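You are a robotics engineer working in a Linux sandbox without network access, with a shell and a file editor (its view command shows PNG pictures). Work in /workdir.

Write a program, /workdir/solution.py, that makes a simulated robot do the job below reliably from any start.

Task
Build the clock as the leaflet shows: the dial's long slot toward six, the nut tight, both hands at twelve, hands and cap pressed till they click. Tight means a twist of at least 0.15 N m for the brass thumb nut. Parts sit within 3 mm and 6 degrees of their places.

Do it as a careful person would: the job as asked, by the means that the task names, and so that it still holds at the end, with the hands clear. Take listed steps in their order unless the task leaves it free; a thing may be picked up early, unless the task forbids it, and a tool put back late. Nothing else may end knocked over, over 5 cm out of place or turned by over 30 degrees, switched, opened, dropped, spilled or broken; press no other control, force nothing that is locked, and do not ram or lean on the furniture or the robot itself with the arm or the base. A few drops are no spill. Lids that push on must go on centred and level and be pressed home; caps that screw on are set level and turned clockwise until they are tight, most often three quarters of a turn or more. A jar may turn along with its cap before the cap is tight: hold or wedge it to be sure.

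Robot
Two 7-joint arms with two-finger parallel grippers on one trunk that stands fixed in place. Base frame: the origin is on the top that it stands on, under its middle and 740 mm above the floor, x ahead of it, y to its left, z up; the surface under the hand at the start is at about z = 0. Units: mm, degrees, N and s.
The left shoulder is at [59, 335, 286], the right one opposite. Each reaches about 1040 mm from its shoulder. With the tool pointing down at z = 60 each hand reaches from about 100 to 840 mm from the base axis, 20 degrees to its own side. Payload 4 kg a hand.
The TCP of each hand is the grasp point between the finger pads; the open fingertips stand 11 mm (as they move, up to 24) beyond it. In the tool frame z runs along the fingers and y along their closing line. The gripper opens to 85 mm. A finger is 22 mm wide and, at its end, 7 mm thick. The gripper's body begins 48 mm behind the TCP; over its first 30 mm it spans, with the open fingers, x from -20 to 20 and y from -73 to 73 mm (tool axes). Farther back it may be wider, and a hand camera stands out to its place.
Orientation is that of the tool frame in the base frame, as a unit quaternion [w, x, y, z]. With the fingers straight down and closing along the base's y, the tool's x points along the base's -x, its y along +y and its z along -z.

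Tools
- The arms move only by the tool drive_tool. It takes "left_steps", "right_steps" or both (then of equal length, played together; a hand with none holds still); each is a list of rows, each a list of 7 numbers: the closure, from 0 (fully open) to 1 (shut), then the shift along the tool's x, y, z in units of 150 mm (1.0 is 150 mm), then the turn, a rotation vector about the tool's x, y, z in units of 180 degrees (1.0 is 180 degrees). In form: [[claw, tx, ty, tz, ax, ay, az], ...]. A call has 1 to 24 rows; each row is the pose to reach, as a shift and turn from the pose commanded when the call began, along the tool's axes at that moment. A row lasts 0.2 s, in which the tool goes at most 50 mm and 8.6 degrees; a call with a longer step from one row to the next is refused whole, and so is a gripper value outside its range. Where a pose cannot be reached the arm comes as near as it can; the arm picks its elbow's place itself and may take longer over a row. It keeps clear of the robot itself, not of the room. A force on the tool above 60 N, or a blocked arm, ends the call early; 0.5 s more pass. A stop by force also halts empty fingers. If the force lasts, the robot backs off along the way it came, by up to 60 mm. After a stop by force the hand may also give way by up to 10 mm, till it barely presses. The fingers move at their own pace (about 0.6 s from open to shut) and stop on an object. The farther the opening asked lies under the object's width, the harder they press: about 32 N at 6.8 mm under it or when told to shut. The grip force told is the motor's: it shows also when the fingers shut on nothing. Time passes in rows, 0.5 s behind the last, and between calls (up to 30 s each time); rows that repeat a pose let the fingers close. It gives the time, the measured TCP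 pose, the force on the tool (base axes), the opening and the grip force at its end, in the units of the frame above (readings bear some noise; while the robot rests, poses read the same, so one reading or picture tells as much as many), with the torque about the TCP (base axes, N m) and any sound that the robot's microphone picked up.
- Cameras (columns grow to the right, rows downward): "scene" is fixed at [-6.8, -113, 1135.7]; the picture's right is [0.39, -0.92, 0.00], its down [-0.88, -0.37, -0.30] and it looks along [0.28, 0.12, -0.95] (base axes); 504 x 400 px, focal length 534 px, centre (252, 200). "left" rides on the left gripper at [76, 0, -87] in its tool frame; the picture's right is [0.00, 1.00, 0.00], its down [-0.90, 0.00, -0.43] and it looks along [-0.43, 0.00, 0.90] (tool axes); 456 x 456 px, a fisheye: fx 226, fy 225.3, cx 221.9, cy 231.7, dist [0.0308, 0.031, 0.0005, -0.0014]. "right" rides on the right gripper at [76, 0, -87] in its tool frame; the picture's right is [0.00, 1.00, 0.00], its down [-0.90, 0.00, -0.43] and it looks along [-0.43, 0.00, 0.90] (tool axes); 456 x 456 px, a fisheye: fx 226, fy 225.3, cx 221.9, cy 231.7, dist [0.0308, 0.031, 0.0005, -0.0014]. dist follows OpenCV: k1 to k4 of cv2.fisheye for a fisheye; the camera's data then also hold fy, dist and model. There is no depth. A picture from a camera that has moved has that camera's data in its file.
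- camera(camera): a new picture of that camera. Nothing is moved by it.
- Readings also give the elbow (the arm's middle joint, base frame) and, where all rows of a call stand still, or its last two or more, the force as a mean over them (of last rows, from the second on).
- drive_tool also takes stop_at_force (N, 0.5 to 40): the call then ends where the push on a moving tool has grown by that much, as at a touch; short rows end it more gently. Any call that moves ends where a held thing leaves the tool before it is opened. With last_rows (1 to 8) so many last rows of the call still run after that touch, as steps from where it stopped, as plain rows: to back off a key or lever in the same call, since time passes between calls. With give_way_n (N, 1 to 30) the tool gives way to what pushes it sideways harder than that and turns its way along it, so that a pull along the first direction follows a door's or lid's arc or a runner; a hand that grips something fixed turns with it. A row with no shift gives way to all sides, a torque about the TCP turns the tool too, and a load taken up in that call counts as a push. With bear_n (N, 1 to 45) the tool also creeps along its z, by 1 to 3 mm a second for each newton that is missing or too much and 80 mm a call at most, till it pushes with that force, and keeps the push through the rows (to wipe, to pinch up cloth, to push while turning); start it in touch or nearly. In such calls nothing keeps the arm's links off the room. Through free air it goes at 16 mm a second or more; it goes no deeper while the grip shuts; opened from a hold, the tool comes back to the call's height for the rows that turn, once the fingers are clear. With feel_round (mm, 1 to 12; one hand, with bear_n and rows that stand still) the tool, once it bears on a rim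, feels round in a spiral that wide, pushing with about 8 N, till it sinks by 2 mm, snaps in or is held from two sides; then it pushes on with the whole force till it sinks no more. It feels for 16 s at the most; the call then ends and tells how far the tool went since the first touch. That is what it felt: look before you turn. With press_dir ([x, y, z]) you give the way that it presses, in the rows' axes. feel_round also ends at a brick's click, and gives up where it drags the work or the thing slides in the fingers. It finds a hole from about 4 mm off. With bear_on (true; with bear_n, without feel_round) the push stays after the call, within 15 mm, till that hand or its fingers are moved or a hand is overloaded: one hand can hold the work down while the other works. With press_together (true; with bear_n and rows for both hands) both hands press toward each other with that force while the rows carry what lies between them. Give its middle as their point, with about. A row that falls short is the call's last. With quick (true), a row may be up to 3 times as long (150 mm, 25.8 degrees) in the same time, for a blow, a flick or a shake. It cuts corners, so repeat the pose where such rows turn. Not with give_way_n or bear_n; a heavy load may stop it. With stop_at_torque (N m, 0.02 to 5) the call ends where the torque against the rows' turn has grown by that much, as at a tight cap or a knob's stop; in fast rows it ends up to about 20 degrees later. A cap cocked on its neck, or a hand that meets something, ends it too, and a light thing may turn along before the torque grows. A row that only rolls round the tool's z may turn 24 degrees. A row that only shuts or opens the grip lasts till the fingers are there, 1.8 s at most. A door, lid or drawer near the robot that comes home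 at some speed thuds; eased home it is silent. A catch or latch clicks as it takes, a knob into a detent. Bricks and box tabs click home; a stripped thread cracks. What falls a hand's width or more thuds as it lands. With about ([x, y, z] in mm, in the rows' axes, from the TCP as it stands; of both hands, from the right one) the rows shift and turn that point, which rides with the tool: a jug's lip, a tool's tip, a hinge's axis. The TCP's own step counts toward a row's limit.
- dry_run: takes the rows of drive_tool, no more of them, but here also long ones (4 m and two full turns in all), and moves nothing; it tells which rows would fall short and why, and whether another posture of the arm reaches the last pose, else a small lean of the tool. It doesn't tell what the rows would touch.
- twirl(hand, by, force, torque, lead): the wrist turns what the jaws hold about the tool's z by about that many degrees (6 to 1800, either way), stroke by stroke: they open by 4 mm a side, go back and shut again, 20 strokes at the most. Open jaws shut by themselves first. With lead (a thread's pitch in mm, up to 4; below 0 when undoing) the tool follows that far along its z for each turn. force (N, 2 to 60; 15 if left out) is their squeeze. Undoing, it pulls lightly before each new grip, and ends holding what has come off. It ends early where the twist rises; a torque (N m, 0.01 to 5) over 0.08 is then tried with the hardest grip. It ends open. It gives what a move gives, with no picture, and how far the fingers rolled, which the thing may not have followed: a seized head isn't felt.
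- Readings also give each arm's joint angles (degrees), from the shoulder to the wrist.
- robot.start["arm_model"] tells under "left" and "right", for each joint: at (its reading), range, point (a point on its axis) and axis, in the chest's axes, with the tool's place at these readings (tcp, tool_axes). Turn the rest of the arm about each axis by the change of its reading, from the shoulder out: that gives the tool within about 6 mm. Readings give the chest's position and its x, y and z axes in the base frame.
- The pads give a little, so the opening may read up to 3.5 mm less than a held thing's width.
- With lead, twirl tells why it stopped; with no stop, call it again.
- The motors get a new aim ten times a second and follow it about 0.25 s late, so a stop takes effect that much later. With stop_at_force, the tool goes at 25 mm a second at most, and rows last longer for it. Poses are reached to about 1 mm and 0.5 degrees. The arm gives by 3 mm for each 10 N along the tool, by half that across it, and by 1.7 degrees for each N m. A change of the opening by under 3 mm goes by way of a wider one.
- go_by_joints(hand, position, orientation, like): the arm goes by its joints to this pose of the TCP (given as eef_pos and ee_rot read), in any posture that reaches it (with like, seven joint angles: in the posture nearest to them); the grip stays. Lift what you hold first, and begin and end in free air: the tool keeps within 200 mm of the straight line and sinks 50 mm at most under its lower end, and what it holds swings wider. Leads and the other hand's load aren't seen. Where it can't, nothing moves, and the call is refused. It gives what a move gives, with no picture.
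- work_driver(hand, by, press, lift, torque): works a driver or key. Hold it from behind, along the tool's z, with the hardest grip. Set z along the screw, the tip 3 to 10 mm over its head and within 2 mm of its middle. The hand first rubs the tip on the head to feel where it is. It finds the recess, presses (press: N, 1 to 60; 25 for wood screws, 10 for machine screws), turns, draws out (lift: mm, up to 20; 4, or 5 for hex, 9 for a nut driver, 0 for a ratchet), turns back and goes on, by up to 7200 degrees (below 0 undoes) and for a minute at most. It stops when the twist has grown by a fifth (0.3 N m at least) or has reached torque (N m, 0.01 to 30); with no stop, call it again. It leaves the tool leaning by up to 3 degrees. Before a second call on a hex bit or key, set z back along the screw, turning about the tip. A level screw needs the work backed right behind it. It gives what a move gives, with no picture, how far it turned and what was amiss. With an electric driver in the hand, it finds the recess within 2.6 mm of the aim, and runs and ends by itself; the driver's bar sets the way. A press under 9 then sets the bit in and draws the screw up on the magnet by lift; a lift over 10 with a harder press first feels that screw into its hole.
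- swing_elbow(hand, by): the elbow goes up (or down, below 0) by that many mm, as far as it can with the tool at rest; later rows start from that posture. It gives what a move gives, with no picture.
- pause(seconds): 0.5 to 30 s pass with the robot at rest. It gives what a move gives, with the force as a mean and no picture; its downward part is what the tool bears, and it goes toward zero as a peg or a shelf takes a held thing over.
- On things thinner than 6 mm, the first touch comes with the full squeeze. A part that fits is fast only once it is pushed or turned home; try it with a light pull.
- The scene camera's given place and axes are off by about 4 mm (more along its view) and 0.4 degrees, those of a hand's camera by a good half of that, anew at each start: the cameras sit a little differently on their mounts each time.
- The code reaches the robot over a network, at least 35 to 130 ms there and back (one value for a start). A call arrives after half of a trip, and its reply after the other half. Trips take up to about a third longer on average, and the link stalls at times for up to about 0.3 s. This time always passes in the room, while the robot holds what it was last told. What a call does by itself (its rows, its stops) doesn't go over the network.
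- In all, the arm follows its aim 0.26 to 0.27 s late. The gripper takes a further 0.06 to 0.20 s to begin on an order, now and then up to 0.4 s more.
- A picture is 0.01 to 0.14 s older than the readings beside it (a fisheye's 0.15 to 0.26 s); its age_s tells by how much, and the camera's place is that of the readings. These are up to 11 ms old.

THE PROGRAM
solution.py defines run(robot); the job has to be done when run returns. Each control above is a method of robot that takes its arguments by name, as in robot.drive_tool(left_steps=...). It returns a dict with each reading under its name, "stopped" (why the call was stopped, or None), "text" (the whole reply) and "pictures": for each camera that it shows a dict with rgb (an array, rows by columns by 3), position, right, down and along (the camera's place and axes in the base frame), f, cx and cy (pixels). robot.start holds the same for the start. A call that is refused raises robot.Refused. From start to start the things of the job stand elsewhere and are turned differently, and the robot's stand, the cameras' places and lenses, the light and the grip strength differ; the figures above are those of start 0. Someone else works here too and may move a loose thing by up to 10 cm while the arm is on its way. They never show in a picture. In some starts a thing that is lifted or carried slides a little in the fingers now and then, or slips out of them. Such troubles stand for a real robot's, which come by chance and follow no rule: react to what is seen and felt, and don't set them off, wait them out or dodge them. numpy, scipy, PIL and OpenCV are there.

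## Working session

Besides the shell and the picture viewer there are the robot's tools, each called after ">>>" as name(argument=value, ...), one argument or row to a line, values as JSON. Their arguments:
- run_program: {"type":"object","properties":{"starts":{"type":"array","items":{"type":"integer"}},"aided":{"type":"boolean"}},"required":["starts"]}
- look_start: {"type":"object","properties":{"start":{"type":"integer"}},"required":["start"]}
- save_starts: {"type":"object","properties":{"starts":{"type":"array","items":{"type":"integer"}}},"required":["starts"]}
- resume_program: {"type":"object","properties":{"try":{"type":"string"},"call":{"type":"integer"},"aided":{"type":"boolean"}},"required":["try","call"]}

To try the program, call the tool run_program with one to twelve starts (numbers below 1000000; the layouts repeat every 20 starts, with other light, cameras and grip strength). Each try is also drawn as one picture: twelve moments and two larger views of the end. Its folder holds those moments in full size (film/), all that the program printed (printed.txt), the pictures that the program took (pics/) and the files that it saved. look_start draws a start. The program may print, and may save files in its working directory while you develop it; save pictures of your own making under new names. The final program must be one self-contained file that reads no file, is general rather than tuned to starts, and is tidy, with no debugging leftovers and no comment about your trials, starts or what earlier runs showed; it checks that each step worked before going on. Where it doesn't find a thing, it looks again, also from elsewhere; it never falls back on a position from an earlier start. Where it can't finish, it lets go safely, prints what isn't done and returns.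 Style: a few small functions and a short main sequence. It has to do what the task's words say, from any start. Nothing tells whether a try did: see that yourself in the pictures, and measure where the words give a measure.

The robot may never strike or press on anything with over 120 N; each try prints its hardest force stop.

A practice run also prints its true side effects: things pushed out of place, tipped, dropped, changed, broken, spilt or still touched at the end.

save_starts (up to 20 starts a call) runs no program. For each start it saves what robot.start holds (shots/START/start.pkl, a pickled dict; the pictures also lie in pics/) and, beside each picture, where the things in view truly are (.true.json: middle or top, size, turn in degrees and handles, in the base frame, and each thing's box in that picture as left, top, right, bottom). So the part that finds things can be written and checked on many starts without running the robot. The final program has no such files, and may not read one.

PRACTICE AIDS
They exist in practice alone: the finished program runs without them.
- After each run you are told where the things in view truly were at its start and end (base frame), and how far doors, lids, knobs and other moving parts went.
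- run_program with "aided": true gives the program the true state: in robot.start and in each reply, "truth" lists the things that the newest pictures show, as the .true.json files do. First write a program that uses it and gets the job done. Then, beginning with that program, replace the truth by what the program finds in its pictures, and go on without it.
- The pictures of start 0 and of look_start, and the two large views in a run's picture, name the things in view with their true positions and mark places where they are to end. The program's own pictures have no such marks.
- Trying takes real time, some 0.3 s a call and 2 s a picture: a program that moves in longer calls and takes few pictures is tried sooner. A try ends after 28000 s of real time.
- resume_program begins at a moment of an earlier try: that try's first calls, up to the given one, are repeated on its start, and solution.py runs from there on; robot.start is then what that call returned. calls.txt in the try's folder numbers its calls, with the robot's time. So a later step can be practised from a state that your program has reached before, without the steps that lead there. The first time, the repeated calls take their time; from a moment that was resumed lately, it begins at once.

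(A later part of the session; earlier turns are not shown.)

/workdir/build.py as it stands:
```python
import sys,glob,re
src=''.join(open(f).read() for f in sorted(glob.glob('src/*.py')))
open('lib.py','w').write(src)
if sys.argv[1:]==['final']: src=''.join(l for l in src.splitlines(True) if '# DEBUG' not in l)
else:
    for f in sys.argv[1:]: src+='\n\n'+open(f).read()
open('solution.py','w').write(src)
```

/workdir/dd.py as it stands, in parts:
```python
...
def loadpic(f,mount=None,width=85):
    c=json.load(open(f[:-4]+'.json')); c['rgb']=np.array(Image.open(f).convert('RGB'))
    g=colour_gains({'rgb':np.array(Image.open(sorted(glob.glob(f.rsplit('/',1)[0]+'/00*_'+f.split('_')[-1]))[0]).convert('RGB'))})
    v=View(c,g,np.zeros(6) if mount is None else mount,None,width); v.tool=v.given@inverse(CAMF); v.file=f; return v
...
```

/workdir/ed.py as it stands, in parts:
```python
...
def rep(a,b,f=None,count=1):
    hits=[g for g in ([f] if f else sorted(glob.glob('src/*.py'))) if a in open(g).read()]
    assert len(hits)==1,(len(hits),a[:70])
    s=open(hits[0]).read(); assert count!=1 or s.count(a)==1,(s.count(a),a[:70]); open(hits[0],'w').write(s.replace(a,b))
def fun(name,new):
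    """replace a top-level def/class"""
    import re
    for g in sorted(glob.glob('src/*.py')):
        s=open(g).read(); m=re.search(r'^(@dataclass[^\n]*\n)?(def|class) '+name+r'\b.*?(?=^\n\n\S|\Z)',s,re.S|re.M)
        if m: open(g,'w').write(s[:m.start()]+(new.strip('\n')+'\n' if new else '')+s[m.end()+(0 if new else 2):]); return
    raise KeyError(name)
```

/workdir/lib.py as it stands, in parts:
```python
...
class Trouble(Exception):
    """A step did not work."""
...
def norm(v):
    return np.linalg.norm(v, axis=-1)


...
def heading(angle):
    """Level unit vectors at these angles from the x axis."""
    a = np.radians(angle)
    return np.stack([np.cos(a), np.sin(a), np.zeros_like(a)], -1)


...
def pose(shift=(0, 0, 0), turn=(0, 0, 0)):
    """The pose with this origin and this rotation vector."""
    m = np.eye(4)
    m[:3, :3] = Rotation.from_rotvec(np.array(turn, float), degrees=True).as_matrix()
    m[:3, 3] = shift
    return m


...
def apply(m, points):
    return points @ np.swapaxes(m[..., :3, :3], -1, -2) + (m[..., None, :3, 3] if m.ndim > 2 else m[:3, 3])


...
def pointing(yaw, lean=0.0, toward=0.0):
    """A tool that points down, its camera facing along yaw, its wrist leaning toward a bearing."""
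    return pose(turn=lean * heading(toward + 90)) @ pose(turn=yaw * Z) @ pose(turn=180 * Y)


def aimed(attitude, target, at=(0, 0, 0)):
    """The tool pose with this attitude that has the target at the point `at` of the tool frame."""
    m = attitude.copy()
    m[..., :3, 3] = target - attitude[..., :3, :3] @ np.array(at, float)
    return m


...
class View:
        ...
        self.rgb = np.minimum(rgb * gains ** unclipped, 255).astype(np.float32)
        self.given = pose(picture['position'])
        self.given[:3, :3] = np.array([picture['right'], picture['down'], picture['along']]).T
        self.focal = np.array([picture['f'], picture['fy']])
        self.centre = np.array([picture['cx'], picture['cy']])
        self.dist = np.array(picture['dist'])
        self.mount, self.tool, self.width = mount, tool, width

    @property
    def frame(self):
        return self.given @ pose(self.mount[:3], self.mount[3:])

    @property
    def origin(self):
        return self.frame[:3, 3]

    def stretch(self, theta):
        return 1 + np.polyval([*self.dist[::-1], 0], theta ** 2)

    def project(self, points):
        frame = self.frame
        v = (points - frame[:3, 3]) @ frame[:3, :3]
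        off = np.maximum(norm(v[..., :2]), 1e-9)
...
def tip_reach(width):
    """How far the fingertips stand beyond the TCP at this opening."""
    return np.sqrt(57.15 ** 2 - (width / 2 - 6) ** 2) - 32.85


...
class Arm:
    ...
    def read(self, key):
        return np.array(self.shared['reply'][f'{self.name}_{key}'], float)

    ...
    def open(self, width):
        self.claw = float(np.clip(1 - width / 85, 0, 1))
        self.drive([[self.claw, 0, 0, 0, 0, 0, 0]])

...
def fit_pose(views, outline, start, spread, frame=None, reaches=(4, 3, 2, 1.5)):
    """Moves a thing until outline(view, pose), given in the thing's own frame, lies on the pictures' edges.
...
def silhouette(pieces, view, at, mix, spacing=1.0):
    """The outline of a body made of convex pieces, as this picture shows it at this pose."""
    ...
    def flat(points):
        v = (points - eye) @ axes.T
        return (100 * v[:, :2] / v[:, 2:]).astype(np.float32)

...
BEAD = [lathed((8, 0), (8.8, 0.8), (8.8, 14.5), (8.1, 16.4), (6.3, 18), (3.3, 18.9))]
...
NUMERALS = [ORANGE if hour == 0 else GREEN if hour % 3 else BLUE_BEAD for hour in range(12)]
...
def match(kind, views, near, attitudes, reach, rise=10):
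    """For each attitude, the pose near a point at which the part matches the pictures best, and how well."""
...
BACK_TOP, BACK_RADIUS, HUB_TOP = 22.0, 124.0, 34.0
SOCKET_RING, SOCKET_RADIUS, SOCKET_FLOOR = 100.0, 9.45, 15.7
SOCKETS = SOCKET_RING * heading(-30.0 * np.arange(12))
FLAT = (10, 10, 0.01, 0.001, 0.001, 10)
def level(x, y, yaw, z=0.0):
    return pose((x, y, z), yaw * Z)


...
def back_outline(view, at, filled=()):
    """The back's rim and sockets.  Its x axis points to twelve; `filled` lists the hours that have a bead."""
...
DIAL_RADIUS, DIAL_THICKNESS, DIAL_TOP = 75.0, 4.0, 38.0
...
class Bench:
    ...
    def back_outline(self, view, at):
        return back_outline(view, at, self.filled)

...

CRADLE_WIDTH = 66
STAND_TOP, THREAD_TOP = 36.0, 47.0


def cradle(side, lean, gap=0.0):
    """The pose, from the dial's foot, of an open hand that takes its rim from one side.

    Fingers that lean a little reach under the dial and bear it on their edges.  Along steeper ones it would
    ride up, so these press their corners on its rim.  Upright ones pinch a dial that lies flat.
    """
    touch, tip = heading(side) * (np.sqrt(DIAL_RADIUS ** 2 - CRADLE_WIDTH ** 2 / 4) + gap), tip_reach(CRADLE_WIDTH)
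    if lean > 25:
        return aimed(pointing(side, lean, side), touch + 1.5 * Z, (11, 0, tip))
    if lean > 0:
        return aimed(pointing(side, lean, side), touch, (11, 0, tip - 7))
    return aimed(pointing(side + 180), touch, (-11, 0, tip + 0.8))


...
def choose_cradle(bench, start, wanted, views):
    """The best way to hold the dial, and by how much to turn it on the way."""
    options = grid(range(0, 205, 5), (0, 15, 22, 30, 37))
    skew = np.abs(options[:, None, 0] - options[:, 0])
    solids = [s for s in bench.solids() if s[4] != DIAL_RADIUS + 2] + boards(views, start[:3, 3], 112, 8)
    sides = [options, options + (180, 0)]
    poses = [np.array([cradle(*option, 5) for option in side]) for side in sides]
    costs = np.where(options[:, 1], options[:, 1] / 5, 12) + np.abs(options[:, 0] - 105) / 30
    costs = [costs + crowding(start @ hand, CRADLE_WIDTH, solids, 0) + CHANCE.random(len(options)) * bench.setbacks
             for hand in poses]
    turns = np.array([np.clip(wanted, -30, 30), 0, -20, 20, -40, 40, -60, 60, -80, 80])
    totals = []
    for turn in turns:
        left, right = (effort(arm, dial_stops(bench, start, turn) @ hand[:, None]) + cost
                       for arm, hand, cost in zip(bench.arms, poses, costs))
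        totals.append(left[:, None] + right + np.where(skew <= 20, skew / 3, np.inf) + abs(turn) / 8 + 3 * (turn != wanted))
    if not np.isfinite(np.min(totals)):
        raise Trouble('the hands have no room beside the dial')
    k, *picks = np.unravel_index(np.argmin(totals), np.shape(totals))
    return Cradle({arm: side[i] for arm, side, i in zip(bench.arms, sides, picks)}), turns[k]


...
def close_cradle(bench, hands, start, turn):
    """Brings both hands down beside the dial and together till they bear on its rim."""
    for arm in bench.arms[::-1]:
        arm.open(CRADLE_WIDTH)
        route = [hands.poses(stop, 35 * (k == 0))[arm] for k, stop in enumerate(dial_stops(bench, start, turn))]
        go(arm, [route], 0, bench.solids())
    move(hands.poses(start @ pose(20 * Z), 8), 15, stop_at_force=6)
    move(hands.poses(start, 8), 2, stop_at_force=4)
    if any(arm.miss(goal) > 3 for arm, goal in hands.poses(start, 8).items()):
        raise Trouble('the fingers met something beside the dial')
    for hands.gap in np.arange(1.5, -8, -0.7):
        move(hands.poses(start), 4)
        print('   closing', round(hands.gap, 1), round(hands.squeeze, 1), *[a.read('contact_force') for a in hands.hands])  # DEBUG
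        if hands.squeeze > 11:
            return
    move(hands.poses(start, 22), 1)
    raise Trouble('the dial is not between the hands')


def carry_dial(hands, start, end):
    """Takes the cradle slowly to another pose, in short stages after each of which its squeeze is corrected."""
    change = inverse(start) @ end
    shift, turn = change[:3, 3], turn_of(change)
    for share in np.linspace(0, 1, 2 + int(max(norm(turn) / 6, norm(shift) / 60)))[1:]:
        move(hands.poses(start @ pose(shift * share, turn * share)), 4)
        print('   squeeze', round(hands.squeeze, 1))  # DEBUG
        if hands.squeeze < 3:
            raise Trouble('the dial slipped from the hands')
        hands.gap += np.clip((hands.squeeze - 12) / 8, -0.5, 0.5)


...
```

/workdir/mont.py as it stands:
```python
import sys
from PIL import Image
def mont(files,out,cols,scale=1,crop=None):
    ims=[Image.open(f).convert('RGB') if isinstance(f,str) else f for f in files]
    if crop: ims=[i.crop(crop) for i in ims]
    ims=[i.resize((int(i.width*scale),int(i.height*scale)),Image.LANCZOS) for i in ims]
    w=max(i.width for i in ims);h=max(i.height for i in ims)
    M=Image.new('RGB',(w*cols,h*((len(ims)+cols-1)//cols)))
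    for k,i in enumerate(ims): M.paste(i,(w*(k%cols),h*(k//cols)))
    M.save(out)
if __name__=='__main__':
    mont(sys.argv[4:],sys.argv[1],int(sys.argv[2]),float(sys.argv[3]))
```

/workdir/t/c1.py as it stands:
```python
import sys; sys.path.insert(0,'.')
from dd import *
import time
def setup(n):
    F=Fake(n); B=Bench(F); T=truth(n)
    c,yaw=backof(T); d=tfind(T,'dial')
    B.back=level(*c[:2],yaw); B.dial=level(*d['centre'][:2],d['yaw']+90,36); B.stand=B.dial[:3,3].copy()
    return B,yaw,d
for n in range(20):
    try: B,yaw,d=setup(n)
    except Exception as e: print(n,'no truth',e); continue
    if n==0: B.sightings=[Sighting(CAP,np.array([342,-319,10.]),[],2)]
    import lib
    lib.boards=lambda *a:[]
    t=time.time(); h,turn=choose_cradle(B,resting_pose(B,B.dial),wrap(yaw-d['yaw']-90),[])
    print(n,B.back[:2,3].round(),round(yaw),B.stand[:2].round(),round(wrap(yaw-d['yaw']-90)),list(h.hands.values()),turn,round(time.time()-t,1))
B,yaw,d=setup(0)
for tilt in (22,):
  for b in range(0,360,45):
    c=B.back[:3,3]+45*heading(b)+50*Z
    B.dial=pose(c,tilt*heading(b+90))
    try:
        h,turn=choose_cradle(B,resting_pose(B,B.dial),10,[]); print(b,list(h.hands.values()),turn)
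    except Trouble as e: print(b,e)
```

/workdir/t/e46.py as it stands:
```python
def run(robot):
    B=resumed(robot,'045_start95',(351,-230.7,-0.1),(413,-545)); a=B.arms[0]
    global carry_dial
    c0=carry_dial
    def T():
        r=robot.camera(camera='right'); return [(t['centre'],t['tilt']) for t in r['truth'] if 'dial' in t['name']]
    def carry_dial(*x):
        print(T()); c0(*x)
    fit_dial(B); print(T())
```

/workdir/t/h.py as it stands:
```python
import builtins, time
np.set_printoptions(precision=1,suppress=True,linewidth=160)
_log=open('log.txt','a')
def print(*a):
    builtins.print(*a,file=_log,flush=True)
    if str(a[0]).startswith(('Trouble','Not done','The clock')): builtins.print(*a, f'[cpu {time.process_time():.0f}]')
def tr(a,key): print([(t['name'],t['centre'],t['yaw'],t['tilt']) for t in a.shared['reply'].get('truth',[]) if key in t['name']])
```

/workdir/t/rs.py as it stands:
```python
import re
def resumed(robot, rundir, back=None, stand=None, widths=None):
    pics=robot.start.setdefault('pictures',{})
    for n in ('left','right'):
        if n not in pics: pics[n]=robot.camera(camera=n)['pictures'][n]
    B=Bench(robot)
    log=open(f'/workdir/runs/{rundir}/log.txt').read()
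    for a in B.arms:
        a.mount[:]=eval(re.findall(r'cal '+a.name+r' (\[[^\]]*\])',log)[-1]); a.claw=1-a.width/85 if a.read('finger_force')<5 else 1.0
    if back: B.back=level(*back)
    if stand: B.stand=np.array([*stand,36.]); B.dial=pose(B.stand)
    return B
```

```bash
cd /workdir && cat > /tmp/e.py <<'EOF'
exec(open('ed.py').read())
fun('cradle','''
def cradle(side, lean, gap=0.0):
    """The pose, from the dial's foot, of an open hand that takes its rim from one side.

    Leaning fingers reach under the dial and bear it on their edges; upright ones pinch a dial that lies flat.
    """
    touch, tip = heading(side) * (np.sqrt(DIAL_RADIUS ** 2 - CRADLE_WIDTH ** 2 / 4) + gap), tip_reach(CRADLE_WIDTH)
    if lean > 0:
        return aimed(pointing(side, lean, side), touch, (11, 0, tip - 7 - 2 * (lean > STEEP)))
    return aimed(pointing(side + 180), touch, (-11, 0, tip + 0.8))
''')
rep("CRADLE_WIDTH = 66\n","CRADLE_WIDTH, STEEP = 66, 25\n")
rep('''    @property
    def squeeze(self):''','''    @property
    def is_loose(self):
        """Whether the fingers lean so far that the dial just rests on them; a squeeze would make it ride up."""
        return any(lean > STEEP for _, lean in self.hands.values())

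    @property
    def squeeze(self):''')
rep("    skew = np.abs(options[:, None, 0] - options[:, 0])\n","""    skew, steep = np.abs(options[:, None, 0] - options[:, 0]), options[:, 1] > STEEP
    pairs = np.where((skew <= 20) & (steep[:, None] == steep), skew / 3, np.inf)
""")
rep("left[:, None] + right + np.where(skew <= 20, skew / 3, np.inf) +","left[:, None] + right + pairs +")
rep("        if hands.squeeze > 11:\n","        if hands.squeeze > 11 or (hands.is_loose and hands.gap < -2.5):\n")
rep("""        if hands.squeeze < 3:
            raise Trouble('the dial slipped from the hands')
        hands.gap += np.clip((hands.squeeze - 12) / 8, -0.5, 0.5)
""","""        if hands.is_loose:
            continue
        if hands.squeeze < 3:
            raise Trouble('the dial slipped from the hands')
        hands.gap += np.clip((hands.squeeze - 12) / 8, -0.5, 0.5)
""")
EOF
python3 -c "exec(open('/tmp/e.py').read())"; python3 build.py t/h.py t/rs.py t/e46.py; timeout 500 python3 t/c1.py 2>&1 | cut -c1-200; cat runs/049_start115/log.txt | cut -c1-200 | head -40; cat t/e49.py
```

```text
0 [254. -72.] -8 [ 413. -395.] -8 [array([100.,  15.]), array([280.,  15.])] 20.0 0.6
1 [ 352. -130.] 0 [ 395. -438.] 2 [array([105.,  15.]), array([285.,  15.])] 2.0 0.3
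2 [293. -95.] 185 [ 363. -395.] -175 [array([105.,  15.]), array([285.,  15.])] 0.0 0.3
3 [ 352. -130.] 0 [ 415. -437.] -1 [array([105.,  15.]), array([285.,  15.])] -1.0 0.4
4 [302. -80.] 0 [ 370. -376.] 0 [array([105.,  15.]), array([285.,  15.])] 0.0 0.3
5 [302. -46.] 0 [ 363. -345.] 0 [array([105.,  15.]), array([285.,  15.])] 0.0 0.3
6 [ 252. -130.] 0 [ 313. -445.] 0 [array([105.,  15.]), array([285.,  15.])] 20.0 0.3
7 [ 352. -180.] 0 [ 413. -495.] 0 [array([105.,  22.]), array([285.,  15.])] 0.0 0.3
8 [ 249. -143.] -3 [ 313. -445.] -3 [array([105.,  15.]), array([285.,  15.])] 20.0 0.3
9 [ 352. -130.] 0 [ 410. -460.] 3 [array([105.,  22.]), array([285.,  15.])] 3.0 0.3
10 [352. -30.] 0 [ 418. -337.] -3 [array([105.,  15.]), array([285.,  15.])] -3.0 0.3
11 [352. -80.] 0 [ 408. -387.] -2 [array([105.,  15.]), array([285.,  15.])] -2.0 0.3
12 [354. -25.] 0 [ 413. -345.] 0 [array([105.,  15.]), array([285.,  15.])] 0.0 0.3
13 [ 352. -130.] 0 [ 413. -445.] 0 [array([105.,  22.]), array([285.,  15.])] 0.0 0.3
14 [ 352. -130.] 0 [ 414. -441.] 0 [array([105.,  22.]), array([285.,  15.])] 0.0 0.4
15 [ 352. -230.] 0 [ 413. -545.] 0 [array([95., 37.]), array([275.,  30.])] 0.0 0.3
16 [352. -30.] 0 [ 413. -345.] 0 [array([105.,  15.]), array([285.,  15.])] 0.0 0.3
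17 [ 372. -147.] 176 [ 413. -445.] 176 [array([105.,  22.]), array([285.,  15.])] 0.0 0.3
18 [352. -30.] 0 [ 414. -328.] -3 [array([105.,  15.]), array([285.,  15.])] -3.0 0.3
19 [ 352. -130.] 0 [ 413. -445.] 0 [array([105.,  22.]), array([285.,  15.])] 0.0 0.3
0 [array([105.,  15.]), array([285.,   0.])] 10
45 [array([120.,   0.]), array([300.,  15.])] 10
90 [array([ 0., 15.]), array([180.,  15.])] 0
135 [array([30., 15.]), array([225.,   0.])] -20
180 the hands have no room beside the dial
225 [array([145.,   0.]), array([330.,  22.])] 10
270 [array([160.,  15.]), array([360.,  15.])] 10
315 [array([135.,  15.]), array([315.,   0.])] 10
[([412.0, -545.0, 90.0], 2), ([358.0, -515.0, 22.0], 0)] [-3.   5.7 -0.7] [ 2.7 -5.8 -0.4] [ 53.1  71.5 -41.9  44.   47.3  38.6 -10.5] [ 389.4 -464.3   96.9] [ 431.5 -622.3   97.1]
1 [([411.0, -541.0, 91.0], 2), ([358.0, -515.0, 22.0], 0)] [-1.9  5.7  0.2] [ 2.3 -5.4 -0.9] [-0.3 -0.2  0.1] [0.1 0.4 0.4] [ 52.7  70.8 -41.5  45.7] 129.2
2 [([411.0, -537.0, 91.0], 2), ([358.0, -515.0, 22.0], 0)] [-1.4  4.2 -1.1] [ 2.7 -6.7 -0.2] [-0.3 -0.1 -0.4] [0.  0.3 1. ] [ 52.3  70.2 -41.1  47.2] 130.2
3 [([410.0, -534.0, 91.0], 2), ([358.0, -515.0, 22.0], 0)] [-2.3  6.5 -1.1] [ 2.8 -5.6 -1.1] [-0.1 -0.5  0. ] [ 0.3 -0.1  1.7] [ 51.9  69.7 -40.9  48.5] 131.0
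4 [([409.0, -530.0, 91.0], 2), ([358.0, -515.0, 22.0], 0)] [-2.6  5.2 -0.9] [ 2.8 -4.7 -1.3] [-0.4 -0.1  0.1] [0.2 0.3 1.1] [ 51.5  68.9 -40.5  50.2] 131.9
5 [([408.0, -526.0, 90.0], 2), ([358.0, -515.0, 22.0], 0)] [-2.7  6.2 -0.7] [ 1.4 -5.8 -1. ] [-0.4 -0.  -0.8] [0.  0.4 0.5] [ 51.2  68.4 -40.1  51.5] 132.8
6 [([407.0, -522.0, 91.0], 2), ([358.0, -515.0, 22.0], 0)] [-2.3  4.7 -1.1] [ 1.8 -4.9 -0.6] [-0.5 -0.6 -0.6] [-0.3 -0.3  1.2] [ 50.5  68.3 -41.3  52.8] 133.7
7 [([407.0, -518.0, 91.0], 2), ([358.0, -515.0, 22.0], 0)] [-2.5  4.9 -1.4] [ 2.  -4.6 -1.2] [-0.4 -0.7  0.2] [-0.2 -0.3  0.8] [ 50.1  67.7 -41.   54.1] 134.6
8 [([406.0, -514.0, 91.0], 2), ([358.0, -515.0, 22.0], 0)] [-1.1  4.6 -1.1] [ 1.8 -3.6 -0.6] [-0.5  0.1  0.5] [-0.   0.3  1.1] [ 49.7  67.  -40.6  55.7] 135.5
9 [([405.0, -510.0, 90.0], 2), ([358.0, -515.0, 22.0], 0)] [-2.1  5.2 -0.3] [ 2.  -4.  -0.6] [-0.4 -0.5 -0.3] [-0.3  0.1  0.7] [ 49.4  66.6 -40.4  56.8] 136.4
10 [([404.0, -506.0, 91.0], 2), ([358.0, -515.0, 22.0], 0)] [-2.9  5.6 -1.3] [ 2.6 -5.9 -0.5] [-0.7 -0.6  0.2] [-0.6 -0.5  1.1] [ 49.2  66.  -40.   58. ] 137.3
11 [([407.0, -498.0, 58.0], 32), ([358.0, -515.0, 22.0], 0)] [ 0.2  4.  -1.7] [ 1.8 -5.1  0. ] [ 0.9  0.4 -0.4] [-0.8  0.3  1. ] [ 48.8  65.4 -39.6  59.4] 138.2
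12 [([424.0, -491.0, 33.0], 14), ([358.0, -515.0, 22.0], 0)] [-0.4 -0.7 -0.1] [ 0.6 -0.8  0.4] [ 1.1 -2.2  2. ] [-2.1  3.7  0.6] [ 48.5  65.  -39.4  60.3] 139.1
13 [([424.0, -491.0, 32.0], 15), ([358.0, -515.0, 22.0], 0)] [-0.2  0.   0.5] [-0.6 -0.8  0.2] [ 1.2 -2.6  2.7] [-1.4  3.5  0.6] [ 48.3  64.4 -39.1  61.5] 140.0
14 [([424.0, -491.0, 32.0], 15), ([358.0, -515.0, 22.0], 0)] [ 0.8 -0.3  0. ] [0.1 0.5 0.5] [ 1.4 -1.9  1.5] [-1.6  3.9  0.6] [ 48.   63.9 -38.7  62.7] 140.9
15 [([424.0, -491.0, 32.0], 15), ([358.0, -515.0, 22.0], 0)] [ 0.  -0.5  0.6] [0.3 0.2 0.5] [ 1.4 -1.9  1.3] [-2.   4.   1.5] [ 47.8  63.4 -38.3  63.9] 141.8
16 [([424.0, -491.0, 32.0], 15), ([358.0, -515.0, 22.0], 0)] [-0.6 -1.2 -0.9] [0.2 0.1 0.7] [ 1.4 -2.6  1.9] [-1.8  3.9  1.3] [ 47.5  62.9 -38.1  64.8] 142.7
def run(robot):
    B=resumed(robot,'048_start115'); L,R=B.arms
    for a in B.arms: a.claw=1-66/85
    def T():
        r=robot.camera(camera='right'); return [(t['centre'],t['tilt']) for t in r['truth'] if 'dial' in t['name']]
    step=unit(np.array([-61,315,0.]))*4.0
    l0,r0=L.tool,R.tool
    print(T(),L.read('contact_force'),R.read('contact_force'),L.read('joint angles'),L.tool[:3,3],R.tool[:3,3]); L.look()
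    for k in range(1,17):
        r=drive({a:a.rows(shifted(a.aim,step),5) for a in B.arms})
        print(k,T(),L.read('contact_force'),R.read('contact_force'),(L.tool-l0)[:3,3]-k*step,(R.tool-r0)[:3,3]-k*step,L.read('joint angles')[:4],round(r['time'],1))
    L.look()
```

>>> resume_program(
  try="045_start95",
  call=57,
  aided=true,
)

```text
start 95: the program ran to its end; ended at 191 s after 53 calls; force stops 0; side effects: none; picture: runs/050_start95/film.png
truly, at the start (base frame, mm): oak clock back middle [364.0, -230.0, 33.0], turned -90.0 degrees; orange glass bead middle [513.0, -40.0, 9.0], turned 64.0 degrees; green glass bead middle [445.0, 227.0, 10.0], turned -81.0 degrees; green glass bead middle [254.0, -74.0, 10.0], turned -102.0 degrees; blue glass bead middle [190.0, 54.0, 10.0], turned -18.0 degrees; green glass bead middle [303.0, 236.0, 10.0], turned 166.0 degrees; green glass bead middle [412.0, -72.0, 10.0], turned 140.0 degrees; blue glass bead middle [463.0, -73.0, 10.0], turned 72.0 degrees; green glass bead middle [52.0, 93.0, 10.0], turned 59.0 degrees; green glass bead middle [490.0, 20.0, 10.0], turned -148.0 degrees; blue glass bead middle [212.0, 197.0, 10.0], turned -13.0 degrees; green glass bead middle [352.0, 165.0, 10.0], turned -31.0 degrees; green glass bead middle [139.0, -259.0, 10.0], turned 82.0 degrees; sand dollar dial middle [413.0, -545.0, 38.0], turned -90.0 degrees; brass thumb nut middle [400.0, -389.0, 12.0], turned -172.0 degrees; short hour hand middle [293.0, -656.0, 10.0], turned -178.0 degrees
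truly, at the end (base frame, mm): oak clock back middle [364.0, -230.0, 33.0], turned -90.0 degrees; orange glass bead middle [513.0, -40.0, 9.0], turned 64.0 degrees; green glass bead middle [445.0, 227.0, 10.0], turned -81.0 degrees; green glass bead middle [254.0, -74.0, 10.0], turned -102.0 degrees; blue glass bead middle [190.0, 54.0, 10.0], turned -18.0 degrees; green glass bead middle [303.0, 236.0, 10.0], turned 166.0 degrees; green glass bead middle [412.0, -72.0, 10.0], turned 140.0 degrees; blue glass bead middle [463.0, -73.0, 10.0], turned 72.0 degrees; green glass bead middle [52.0, 93.0, 10.0], turned 59.0 degrees; green glass bead middle [490.0, 20.0, 10.0], turned -148.0 degrees; blue glass bead middle [212.0, 197.0, 10.0], turned -13.0 degrees; green glass bead middle [352.0, 165.0, 10.0], turned -31.0 degrees; green glass bead middle [139.0, -259.0, 10.0], turned 82.0 degrees; sand dollar dial middle [351.0, -229.0, 36.0], turned -92.0 degrees; brass thumb nut middle [400.0, -389.0, 12.0], turned -171.0 degrees; short hour hand middle [293.0, -656.0, 10.0], turned -178.0 degrees
```

```bash
cd /workdir && cut -c1-170 runs/050_start95/log.txt
```

```text
   spot (array([ 413., -545.,   36.]), np.float64(0.0)) 1.84
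   dial [ 412.1 -545.2   35.9] 0.3 0.3 0.92
   cradle [array([95., 37.]), array([275.,  30.])] -0.37454969361888857
   closing 1.5 0.0 [-0.9 -0.2 -0.2] [-0.8 -0.2 -0.2]
   closing 0.8 -1.3 [ 0.3 -0.1 -1.1] [-0.3  1.2  0.4]
   closing 0.1 -0.0 [-0.2  0.2  0.3] [0.6 0.3 0.6]
   closing -0.6 0.5 [-0.5 -0.2 -1. ] [ 0.1 -0.6  0.7]
   closing -1.3 2.9 [-0.3  0.8 -1.4] [-1.  -2.2 -0.6]
   closing -2.0 3.6 [ 2.   2.2 -1.2] [-0.6 -1.6 -0.1]
   closing -2.7 6.9 [ 1.5  3.  -1. ] [-1.5 -4.2 -1.3]
[([414.0, -545.0, 38.0], 1)]
   squeeze 5.9
[([413.0, -545.0, 83.0], 1)]
   squeeze 7.4
[([413.0, -545.0, 93.0], 1)]
   squeeze 5.8
   squeeze 5.1
   squeeze 6.5
   squeeze 7.0
   squeeze 6.8
   squeeze 6.3
[([352.0, -230.0, 93.0], 1)]
   squeeze 6.1
[([352.0, -230.0, 90.0], 1)]
   squeeze 4.4
   held dial [-0.1  0.9  2. ] [-0.9 -1.  -1.6] 0.59
   back [ 350.6 -230.7] -0.0 0.87
   lower [0. 0.] 0.7 (array([0. , 0.3]), array([ 0.6,  3.1, -0.4])) (array([ 0.3, -0.3]), array([-0.4, -3.1, -0.3]))
   spot (array([ 350.6, -230. ,   36. ]), np.float64(0.0)) 1.75
   dial [ 350.6 -230.3   34.2] -1.9 0.4 0.87
   back [ 350.2 -230.9] -0.1 0.92
[([351.0, -229.0, 36.0], 0)]
```

```bash
cd /workdir; grep -n "== done" data/048_start82/log.txt | head -8; awk '/== done the nut tight/{f=1} f{print} /== done the blue bead at 3/{exit}' data/048_start82/log.txt | cut -c1-170 | head -60; grep -h "lower" runs/04[58]_*/log.txt | grep -c . ; for d in runs/045_* runs/048_*; do awk -v d=$d '/== done the nut tight/{f=1} /== done the green bead at 11/{f=0} f&&/lower/{n++} f&&/== done/{printf "%d ", n; n=0} END{print d}' $d/log.txt; done
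```

```text
4:== done finding the parts 79.1
34:== done the dial on the shaft 191.9
56:== done the long slot toward six 265.9
67:== done the nut on the thread 353.1
102:== done the nut tight 650.2
160:== done the orange bead at 12 777.6
169:== done the blue bead at 3 817.4
178:== done the blue bead at 6 850.6
== done the nut tight 650.2
   saw orange bead left [118. 195.  10.] (array([117.6, 193.7,   0.5]), np.float64(0.0)) [(0.0, 0.97, 0.9)]
   pick right lean 12.0 yaw 150.0 cost 7.9
   width 17.9 17.6
   back [293.8 -94.7] -175.0 0.93
   held orange bead [-2.1  0.4  0.4] [ 0.  0. -0.] 0.92
     ~ drive_tool None stopped in row 7 (right hand): the force on the tool changed by as muc
   lower [0. 0.] 6.1 (array([1.1, 0.5]), array([1.4, 0.9, 0.2]))
     ~ drive_tool None stopped in row 5 (right hand): the force on the tool changed by as muc
   lower [1.2 0. ] 5.7 (array([ 1.6, -0.2]), array([-0.4,  0.1,  0.7]))
     ~ drive_tool None stopped in row 5 (right hand): the force on the tool changed by as muc
   lower [0.6 1. ] 5.3 (array([1.2, 1.1]), array([ 0.4, -0.4, -0.3]))
     ~ drive_tool None stopped in row 6 (right hand): the force on the tool changed by as muc
   lower [-0.6  1. ] 5.3 (array([0.5, 1.2]), array([-0.4, -0.2,  0.7]))
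     ~ drive_tool None stopped in row 6 (right hand): the force on the tool changed by as muc
   lower [-1.2  0. ] 4.6 (array([-0.5,  0.3]), array([-0.1,  0.8, -1.1]))
     ~ drive_tool None stopped in row 5 (right hand): the force on the tool changed by as muc
   lower [-0.6 -1. ] 3.9 (array([-0.7, -0.5]), array([-0.3,  0.8,  0.7]))
     ~ drive_tool None stopped in row 5 (right hand): the force on the tool changed by as muc
   lower [ 0.6 -1. ] 4.8 (array([ 1.8, -0.8]), array([-0.5, -0.8, -0.1]))
     ~ drive_tool None stopped in row 6 (right hand): the force on the tool changed by as muc
   lower [2.4 0. ] 5.1 (array([3.5, 0.6]), array([-0.2, -0.2,  0.7]))
     ~ drive_tool None stopped in row 6 (right hand): the force on the tool changed by as muc
   lower [2.1 1.2] 5.2 (array([3.6, 1.3]), array([ 0.6, -0.7,  1.1]))
     ~ drive_tool None stopped in row 4 (right hand): the force on the tool changed by as muc
   lower [1.2 2.1] 6.7 (array([2.2, 2.8]), array([ 0. , -0.4,  0.7]))
     ~ drive_tool None stopped in row 5 (right hand): the force on the tool changed by as muc
   lower [0.  2.4] 6.9 (array([2.6, 3.3]), array([ 0. , -0.2, -0.4]))
     ~ drive_tool None stopped in row 6 (right hand): the force on the tool changed by as muc
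   lower [-1.2  2.1] 5.9 (array([-0.1,  1.9]), array([ 0.1, -0.5,  1.2]))
     ~ drive_tool None stopped in row 6 (right hand): the force on the tool changed by as muc
   lower [-2.1  1.2] 3.3 (array([-1.6,  0.6]), array([ 0.4, -1.1,  0.1]))
     ~ drive_tool None stopped in row 5 (right hand): the force on the tool changed by as muc
   lower [-2.4  0. ] 3.2 (array([-1.6,  0.3]), array([-0.5,  0.7,  0.5]))
     ~ drive_tool None stopped in row 4 (right hand): the force on the tool changed by as muc
   lower [-2.1 -1.2] 3.3 (array([-0.6, -0.4]), array([ 0. , -0.5,  1.3]))
     ~ drive_tool None stopped in row 5 (right hand): the force on the tool changed by as muc
   lower [-1.2 -2.1] 3.2 (array([-0.2, -0.8]), array([-0.2,  1. ,  0.6]))
     ~ drive_tool None stopped in row 4 (right hand): the force on the tool changed by as muc
   lower [-0.  -2.4] 3.9 (array([ 1.6, -1.1]), array([1.5, 0.1, 0.6]))
     ~ drive_tool None stopped in row 5 (right hand): the force on the tool changed by as muc
   lower [ 1.2 -2.1] 4.1 (array([ 2.3, -1.1]), array([-0.7, -0.4,  1.5]))
     ~ drive_tool None stopped in row 5 (right hand): the force on the tool changed by as muc
   lower [ 2.1 -1.2] 4.7 (array([ 3.4, -1. ]), array([-0.6, -0.1,  1.9]))
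     ~ drive_tool None stopped in row 5 (right hand): the force on the tool changed by as muc
   lower [0. 0.] 3.7 (array([ 1., -0.]), array([1.2, 0. , 0.6]))
     ~ drive_tool None stopped in row 4 (right hand): the force on the tool changed by as muc
   lower [1.7 0. ] 5.5 (array([2.6, 0.9]), array([ 0. , -0.5,  0.6]))
     ~ drive_tool None stopped in row 5 (right hand): the force on the tool changed by as muc
   lower [1.  1.3] 5.9 (array([2.1, 2.2]), array([ 0.8, -3.2,  1.3]))
     ~ drive_tool None stopped in row 6 (right hand): the force on the tool changed by as muc
   lower [-0.4  1.6] 6.1 (array([0.3, 1.4]), array([0.1, 0. , 0.7]))
     ~ drive_tool None stopped in row 7 (right hand): the force on the tool changed by as muc
   lower [-1.5  0.7] 2.5 (array([-1.6,  0.6]), array([ 0.3, -1.3,  0.5]))
   back [293.7 -94.7] -174.9 0.79
   socket 0 [-3.  0.] 0.78
   back [292.5 -94.9] -175.0 0.78
   socket 0 [ 0. -1.] 0.8
== done the orange bead at 12 777.6
   saw blue bead left [325. 349.  10.] (array([324.2, 349.5,   0. ]), np.float64(0.0)) [(0.0, 0.94, 0.78)]
444
0 1 1 1 1 1 1 1 1 1 1 1 runs/045_start80
0 1 3 1 1 1 1 1 1 1 1 1 runs/045_start81
0 1 1 1 1 1 1 1 1 1 1 1 runs/045_start83
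0 1 1 1 1 1 5 5 1 1 1 1 runs/045_start84
0 1 1 1 1 1 1 1 1 1 1 1 runs/045_start87
0 1 1 1 1 1 1 1 1 1 1 1 runs/045_start89
0 1 5 1 1 1 1 1 1 1 1 1 runs/045_start91
0 1 1 1 1 1 1 1 1 1 1 1 runs/045_start92
runs/045_start95
runs/048_start115
0 24 1 1 1 1 1 1 1 1 1 1 runs/048_start82
0 1 1 1 1 1 1 1 1 1 1 1 runs/048_start86
0 1 5 1 1 1 1 1 1 1 1 1 runs/048_start88
0 1 1 1 1 1 1 1 1 1 1 1 runs/048_start93
0 1 1 1 1 1 1 1 1 1 1 1 runs/048_start96
0 1 1 1 1 1 1 1 1 1 1 1 runs/048_start97
0 1 1 1 1 1 1 1 1 1 1 1 runs/048_start98
0 1 1 1 1 1 1 1 1 1 1 1 runs/048_start99
```

```bash
cd /workdir && timeout 550 python3 t/b1.py 2>&1 | cut -c1-170 | head -50
```

```text
419 0: ang34 m3.0/0.78 f1.3/0.50 | 3: ang37 m3.2/0.32 f1.4/0.55
422 0: ang25 m1.0/0.80 f2.0/0.78
440 0: ang36 m3.2/0.81 f1.4/0.52 | 3: ang29 m2.2/0.24 f0.9/0.58 | 6: ang37 m6.1/0.28 f0.9/0.53
446 0: ang34 m3.2/0.81 f1.2/0.52 | 3: ang26 m0.0/0.71 f0.7/0.86 | 6: ang35 m6.1/0.34 f1.1/0.61
461 3: ang36 m4.1/0.70 f0.3/0.83 | 6: ang29 m3.2/0.34 f0.7/0.59
467 3: ang35 m3.0/0.68 f1.2/0.89 | 6: ang28 m1.4/0.79 f0.5/0.75
504 0: ang37 m2.2/0.51 f1.2/0.33
514 0: ang31 m3.0/0.80 f0.8/0.45 | 6: ang41 m1.4/0.73 f0.4/0.81 | 9: ang29 m2.2/0.26 f0.7/0.55
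520 0: ang30 m2.2/0.80 f0.4/0.42 | 6: ang39 m1.4/0.71 f0.7/0.78 | 9: ang27 m1.0/0.73 f0.6/0.80
537 0: ang37 m4.1/0.75 f2.1/0.48 | 3: ang38 m4.1/0.73 f0.2/0.81
543 0: ang35 m3.2/0.74 f1.7/0.52 | 3: ang36 m3.2/0.72 f0.9/0.88
557 0: ang33 m4.1/0.79 f1.4/0.53 | 3: ang31 m0.0/0.72 f0.4/0.89
563 0: ang32 m4.1/0.80 f1.0/0.55 | 3: ang29 m1.0/0.72 f0.7/0.89
580 0: ang39 m3.2/0.78 f1.8/0.56 | 3: ang24 m0.0/0.76 f0.9/0.97 | 6: ang30 m1.4/0.80 f0.1/0.86
586 3: ang23 m0.0/0.79 f1.3/0.97 | 6: ang28 m1.0/0.81 f0.4/0.91
588 3: ang24 m1.4/0.87 f0.3/0.56
600 3: ang33 m1.0/0.71 f0.9/0.88 | 6: ang31 m2.2/0.78 f0.6/0.78
606 3: ang31 m1.4/0.71 f0.9/0.84 | 6: ang29 m2.2/0.79 f0.7/0.94
623 6: ang31 m2.2/0.79 f0.4/0.80 | 9: ang34 m1.0/0.71 f1.0/0.84
629 6: ang29 m2.2/0.80 f0.3/0.84 | 9: ang32 m1.0/0.73 f0.6/0.88
647 6: ang33 m2.2/0.76 f0.3/0.72 | 9: ang30 m1.0/0.74 f0.4/0.88
653 0: ang37 m1.4/0.77 f0.7/0.57 | 6: ang31 m2.2/0.79 f0.1/0.75 | 9: ang28 m1.0/0.73 f0.5/0.86
714 0: ang14 m2.2/0.76 f0.5/0.58
740 9: ang20 m1.0/0.79 f0.5/0.90
742 3: ang3 m1.4/0.90 f0.9/0.90
750 9: ang29 m1.4/0.72 f0.2/0.78
760 0: ang12 m2.2/0.70 f1.0/0.55 | 9: ang33 m1.0/0.73 f1.1/0.94
```

```bash
cd /workdir && ls runs/045_start80/pics | head -3; ls runs/048_start86/pics | wc -l; grep -n "def views_of" -A22 dd.py; head -5 runs/048_start86/calls.txt
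```

```text
000_left.json
000_left.png
000_right.json
284
55:def views_of(d,width=30):
56-    M={a:np.array(eval(m)) for a,m in re.findall(r'cal (\w+) (\[[^\]]*\])',open(d+'/log.txt').read())}
57-    V=[loadpic(f,M['left' if 'left' in f else 'right'],width) for f in sorted(glob.glob(d+'/pics/*.png'),key=lambda f:int(f.split('/')[-1].split('_')[0])) if 'scene' not in f]
58-    for v in V: v.n=int(v.file.split('/')[-1].split('_')[0])
59-    return V
60-def tri(obs):
61-    A=np.zeros((3,3));b=np.zeros(3)
62-    for v,u in obs:
63-        r=v.rays(np.array(u,float)); P=np.eye(3)-np.outer(r,r); A+=P; b+=P@v.origin
64-    return np.linalg.solve(A,b)
1 3.8 s go_by_joints
2 5.0 s drive_tool
3 7.7 s go_by_joints
4 7.8 s camera
5 9.8 s drive_tool
```

```bash
cd /workdir && cat > t/b2.py <<'EOF'
import sys; sys.path.insert(0,'.')
from dd import *
import lib; lib.print=lambda *a:None
order=(0,3,6,9,1,2,4,5,7,8,10,11)
TOP=np.maximum(BEAD[0],(-99,-99,BACK_TOP-SOCKET_FLOOR))
for d in sys.argv[1:]:
    L=open(d+'/log.txt').read().splitlines()
    calls={int(l.split()[0]):(float(l.split()[1]),l.split()[3]) for l in open(d+'/calls.txt') if l[0].isdigit()}
    M={a:np.array(eval(m)) for a,m in re.findall(r'cal (\w+) (\[[^\]]*\])','\n'.join(L))}
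    k=0; out=[]
    for l in L:
        m=re.match(r'\s+back \[\s*(\S+)\s+(\S+)\s*\] (\S+) (\S+)',l)
        if m and float(m[4])>0.47: back=level(*map(float,m.groups()[:3]))
        if l.startswith('== done') and 'bead' in l:
            t=float(l.split()[-1]); h=order[k]
            n=max(n for n,(tt,w) in calls.items() if w=='camera' and tt<=t+0.8)
            f=glob.glob(f'{d}/pics/{n:03d}_*.png')[0]
            v=loadpic(f,M['left' if 'left' in f else 'right'],27)
            b,sh=fit_pose([v],lambda *a:back_outline(*a,order[:k]),back,FLAT,reaches=(6,4,2,1.5))
            kind=NUMERALS[h]; seat=b@pose(SOCKETS[h]+SOCKET_FLOOR*Z)
            s=match(kind,[v],apply(seat,kind.centre),seat[None],3,0)[1][0]
            at,share=fit_pose([v],lambda view,at:silhouette([TOP],view,at,kind.mix),seat,(3,3,.01,.01,.01,.01),reaches=(3,2,1.5,1.5))
            out.append(f'{s*100:.0f}/{share*100:.0f}/{norm((at-seat)[:2,3]):.1f}'); k+=1
    if out: print(d[5:],' '.join(out),flush=True)
EOF
(timeout 550 python3 t/b2.py runs/045_* > /tmp/a.txt 2>&1 &  timeout 550 python3 t/b2.py runs/048_* > /tmp/b.txt 2>&1; wait); cat /tmp/a.txt /tmp/b.txt
```

```text
Traceback (most recent call last):
  File "/workdir/t/b2.py", line 17, in <module>
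    f=glob.glob(f'{d}/pics/{n:03d}_*.png')[0]
      ~~~~~~~~~~~~~~~~~~~~~~~~~~~~~~~~~~~~^^^
IndexError: list index out of range
Traceback (most recent call last):
  File "/workdir/t/b2.py", line 17, in <module>
    f=glob.glob(f'{d}/pics/{n:03d}_*.png')[0]
      ~~~~~~~~~~~~~~~~~~~~~~~~~~~~~~~~~~~~^^^
IndexError: list index out of range
```

```bash
cd /workdir && ls runs/048_start86/pics | grep png | tr '\n' ' ' | cut -c1-900; echo; grep camera runs/048_start86/calls.txt | awk '{printf "%s ",$1}' | cut -c1-500; echo; tail -3 runs/048_start86/calls.txt; ls runs/048_start86/pics | grep png | sort -n | tail -3
```

```text
000_left.png 000_right.png 000_scene.png 005_left.png 007_left.png 010_left.png 012_left.png 017_right.png 020_right.png 022_right.png 025_right.png 029_right.png 031_right.png 033_right.png 037_right.png 039_right.png 041_right.png 048_left.png 050_left.png 052_left.png 056_left.png 058_left.png 060_left.png 066_right.png 068_right.png 105_left.png 106_right.png 120_left.png 122_left.png 124_left.png 127_left.png 129_left.png 141_left.png 144_left.png 156_left.png 158_left.png 165_right.png 169_right.png 190_left.png 193_left.png 204_left.png 218_left.png 221_left.png 223_left.png 226_left.png 247_left.png 250_left.png 252_left.png 254_left.png 326_left.png 329_left.png 331_left.png 333_left.png 337_left.png 339_left.png 351_right.png 358_right.png 363_left.png 366_left.png 376_left.png 383_left.png 386_left.png 389_left.png 399_left.png 405_left.png 411_right.png 414_right.png 424_righ

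4 6 8 10 14 16 18 20 23 25 27 30 32 34 39 41 43 46 48 50 54 56 84 85 97 99 101 103 105 116 118 129 131 137 140 158 161 171 183 186 188 191 206 209 211 213 282 285 287 289 292 294 306 312 317 320 330 336 339 342 352 358 363 366 376 382 385 388 397 403 406 409 419 425 428 430 442 448 451 454 457 459 470 476 480 483 494 496 498 500 505 507 509 511 515 518 521 524 527 539 545 550 553 563 569 572 575 586 592 599 601 603 605 610 613 615 617 621 623 626 629 631 642 648 651 653 661 681 683 688 691 702 7

759 1577.7 s drive_tool
760 1580.2 s go_by_joints
761 1583.2 s go_by_joints
798_right.png
814_left.png
816_left.png
```

```bash
cd /workdir && cat runs/048_start86/pics/358_right.json | head -c 600; echo; grep -c camera runs/048_start86/calls.txt; ls runs/048_start86/pics | grep -c png
```

```text
{"position": [273.7, -129.4, 174.3], "right": [-0.0004, 1.0, -0.0006], "down": [0.9019, 0.0006, 0.4321], "along": [0.4321, -0.0004, -0.9019], "f": 226.0, "cx": 221.9, "cy": 231.7, "fy": 225.3, "dist": [0.0308, 0.031, 0.0005, -0.0014], "model": "fisheye", "age_s": 0.224}
139
142
```

```bash
cd /workdir && python3 - <<'EOF'
s=open('t/b2.py').read()
s=s.replace("f=glob.glob(f'{d}/pics/{n:03d}_*.png')[0]","f=F[C.index(n)]")
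s=s.replace("    k=0; out=[]","    k=0; out=[]; C=[n for n in sorted(calls) if calls[n][1]=='camera']; F=sorted([f for f in glob.glob(d+'/pics/*.png') if '/000_' not in f],key=lambda f:int(f.split('/')[-1].split('_')[0]))")
open('t/b2.py','w').write(s)
EOF
(timeout 550 python3 t/b2.py runs/045_* > /tmp/a.txt 2>&1 &  timeout 550 python3 t/b2.py runs/048_* > /tmp/b.txt 2>&1; wait); cat /tmp/a.txt /tmp/b.txt
```

```text
045_start80 81/84/0.3 72/95/0.5 76/98/0.6 68/94/0.7 79/100/0.5 74/100/0.6 71/100/0.1 70/97/0.5 73/90/0.3 84/94/0.5 80/100/0.1 81/100/0.4
045_start81 75/89/0.8 72/88/0.8 76/94/1.1 68/83/0.5 77/100/1.2 83/92/0.2 74/98/0.6 76/100/0.7 71/98/0.1 78/98/0.3 75/98/1.0 72/100/0.6
045_start83 75/100/0.5 66/84/0.6 69/88/0.7 69/88/0.9 73/97/0.5 69/100/0.6 65/97/0.4 71/92/0.6 73/97/0.8 71/95/0.2 81/75/0.8 82/87/0.9
045_start84 73/100/0.8 71/89/0.8 72/84/0.6 76/73/0.7 76/100/0.7 84/94/1.0 79/88/0.8 72/95/0.6 76/98/0.6 68/100/0.6 81/75/0.5 82/97/0.1
045_start87 74/98/0.6 73/75/0.6 75/89/0.9 68/95/0.8 81/81/0.7 75/97/1.1 80/100/0.4 75/98/0.4 76/98/0.4 74/77/0.5 78/95/0.5 75/100/0.3
045_start89 78/97/0.3 70/77/0.5 73/95/0.8 80/78/0.5 71/86/0.6 73/89/0.3 69/98/0.8 72/100/0.6 75/100/0.5 74/81/0.8 76/86/0.8 70/100/0.2
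045_start91 80/95/0.3 85/58/0.6 73/86/0.9 68/88/0.5 76/100/0.6 74/98/0.4 77/100/0.7 73/100/0.2 74/97/0.6 79/95/1.7 76/100/0.7 79/98/0.5
045_start92 75/91/0.9 78/73/0.4 71/91/0.7 82/97/0.8 76/97/0.4 80/81/0.9 76/100/0.3 75/100/0.8 75/97/0.3 66/98/0.1 76/100/0.3 76/98/0.1
048_start82 80/80/2.1 71/86/0.8 79/73/0.5 73/78/0.7 74/98/0.7 74/95/1.0 81/81/0.3 76/100/0.7 78/100/0.6 71/98/0.9 83/94/0.3 82/100/0.2
048_start86 75/100/1.0 74/92/0.9 69/89/0.7 67/86/0.8 82/95/0.5 72/97/0.6 65/100/0.6 66/100/0.4 85/98/0.5 71/98/1.2 76/100/0.5 71/100/0.5
048_start88 82/84/1.1 72/86/0.5 65/86/0.6 71/98/0.6 72/97/0.7 84/97/0.6 68/100/0.3 78/89/0.7 73/97/0.2 72/86/1.0 78/86/0.7 73/100/0.5
048_start93 75/98/0.5 72/84/0.3 72/94/0.6 72/88/0.4 75/98/0.8 72/95/0.4 70/98/0.5 74/98/0.6 77/100/0.3 77/81/0.5 76/98/0.7 71/100/0.4
048_start96 74/97/0.4 71/86/0.7 71/92/0.8 67/88/0.6 77/100/0.7 76/95/0.7 72/100/0.5 75/92/0.3 72/95/0.6 85/100/1.3 74/100/0.3 76/100/0.2
048_start97 77/97/0.7 70/81/0.5 75/83/0.2 70/84/1.1 75/97/0.2 73/98/0.7 78/100/0.3 81/92/0.5 76/84/0.7 74/91/0.7 80/98/0.3 82/100/0.5
048_start98 70/100/1.0 82/83/0.6 77/97/0.8 73/81/0.6 72/100/0.5 75/100/0.3 74/98/0.5 74/100/0.9 77/98/0.5 71/97/0.7 81/100/0.4 83/100/0.3
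048_start99 75/98/1.1 71/75/0.6 74/100/0.5 71/86/0.4 77/95/0.9 73/100/0.4 74/94/0.6 73/94/0.7 75/92/0.2 74/95/0.2 79/100/0.3 78/98/0.7
```

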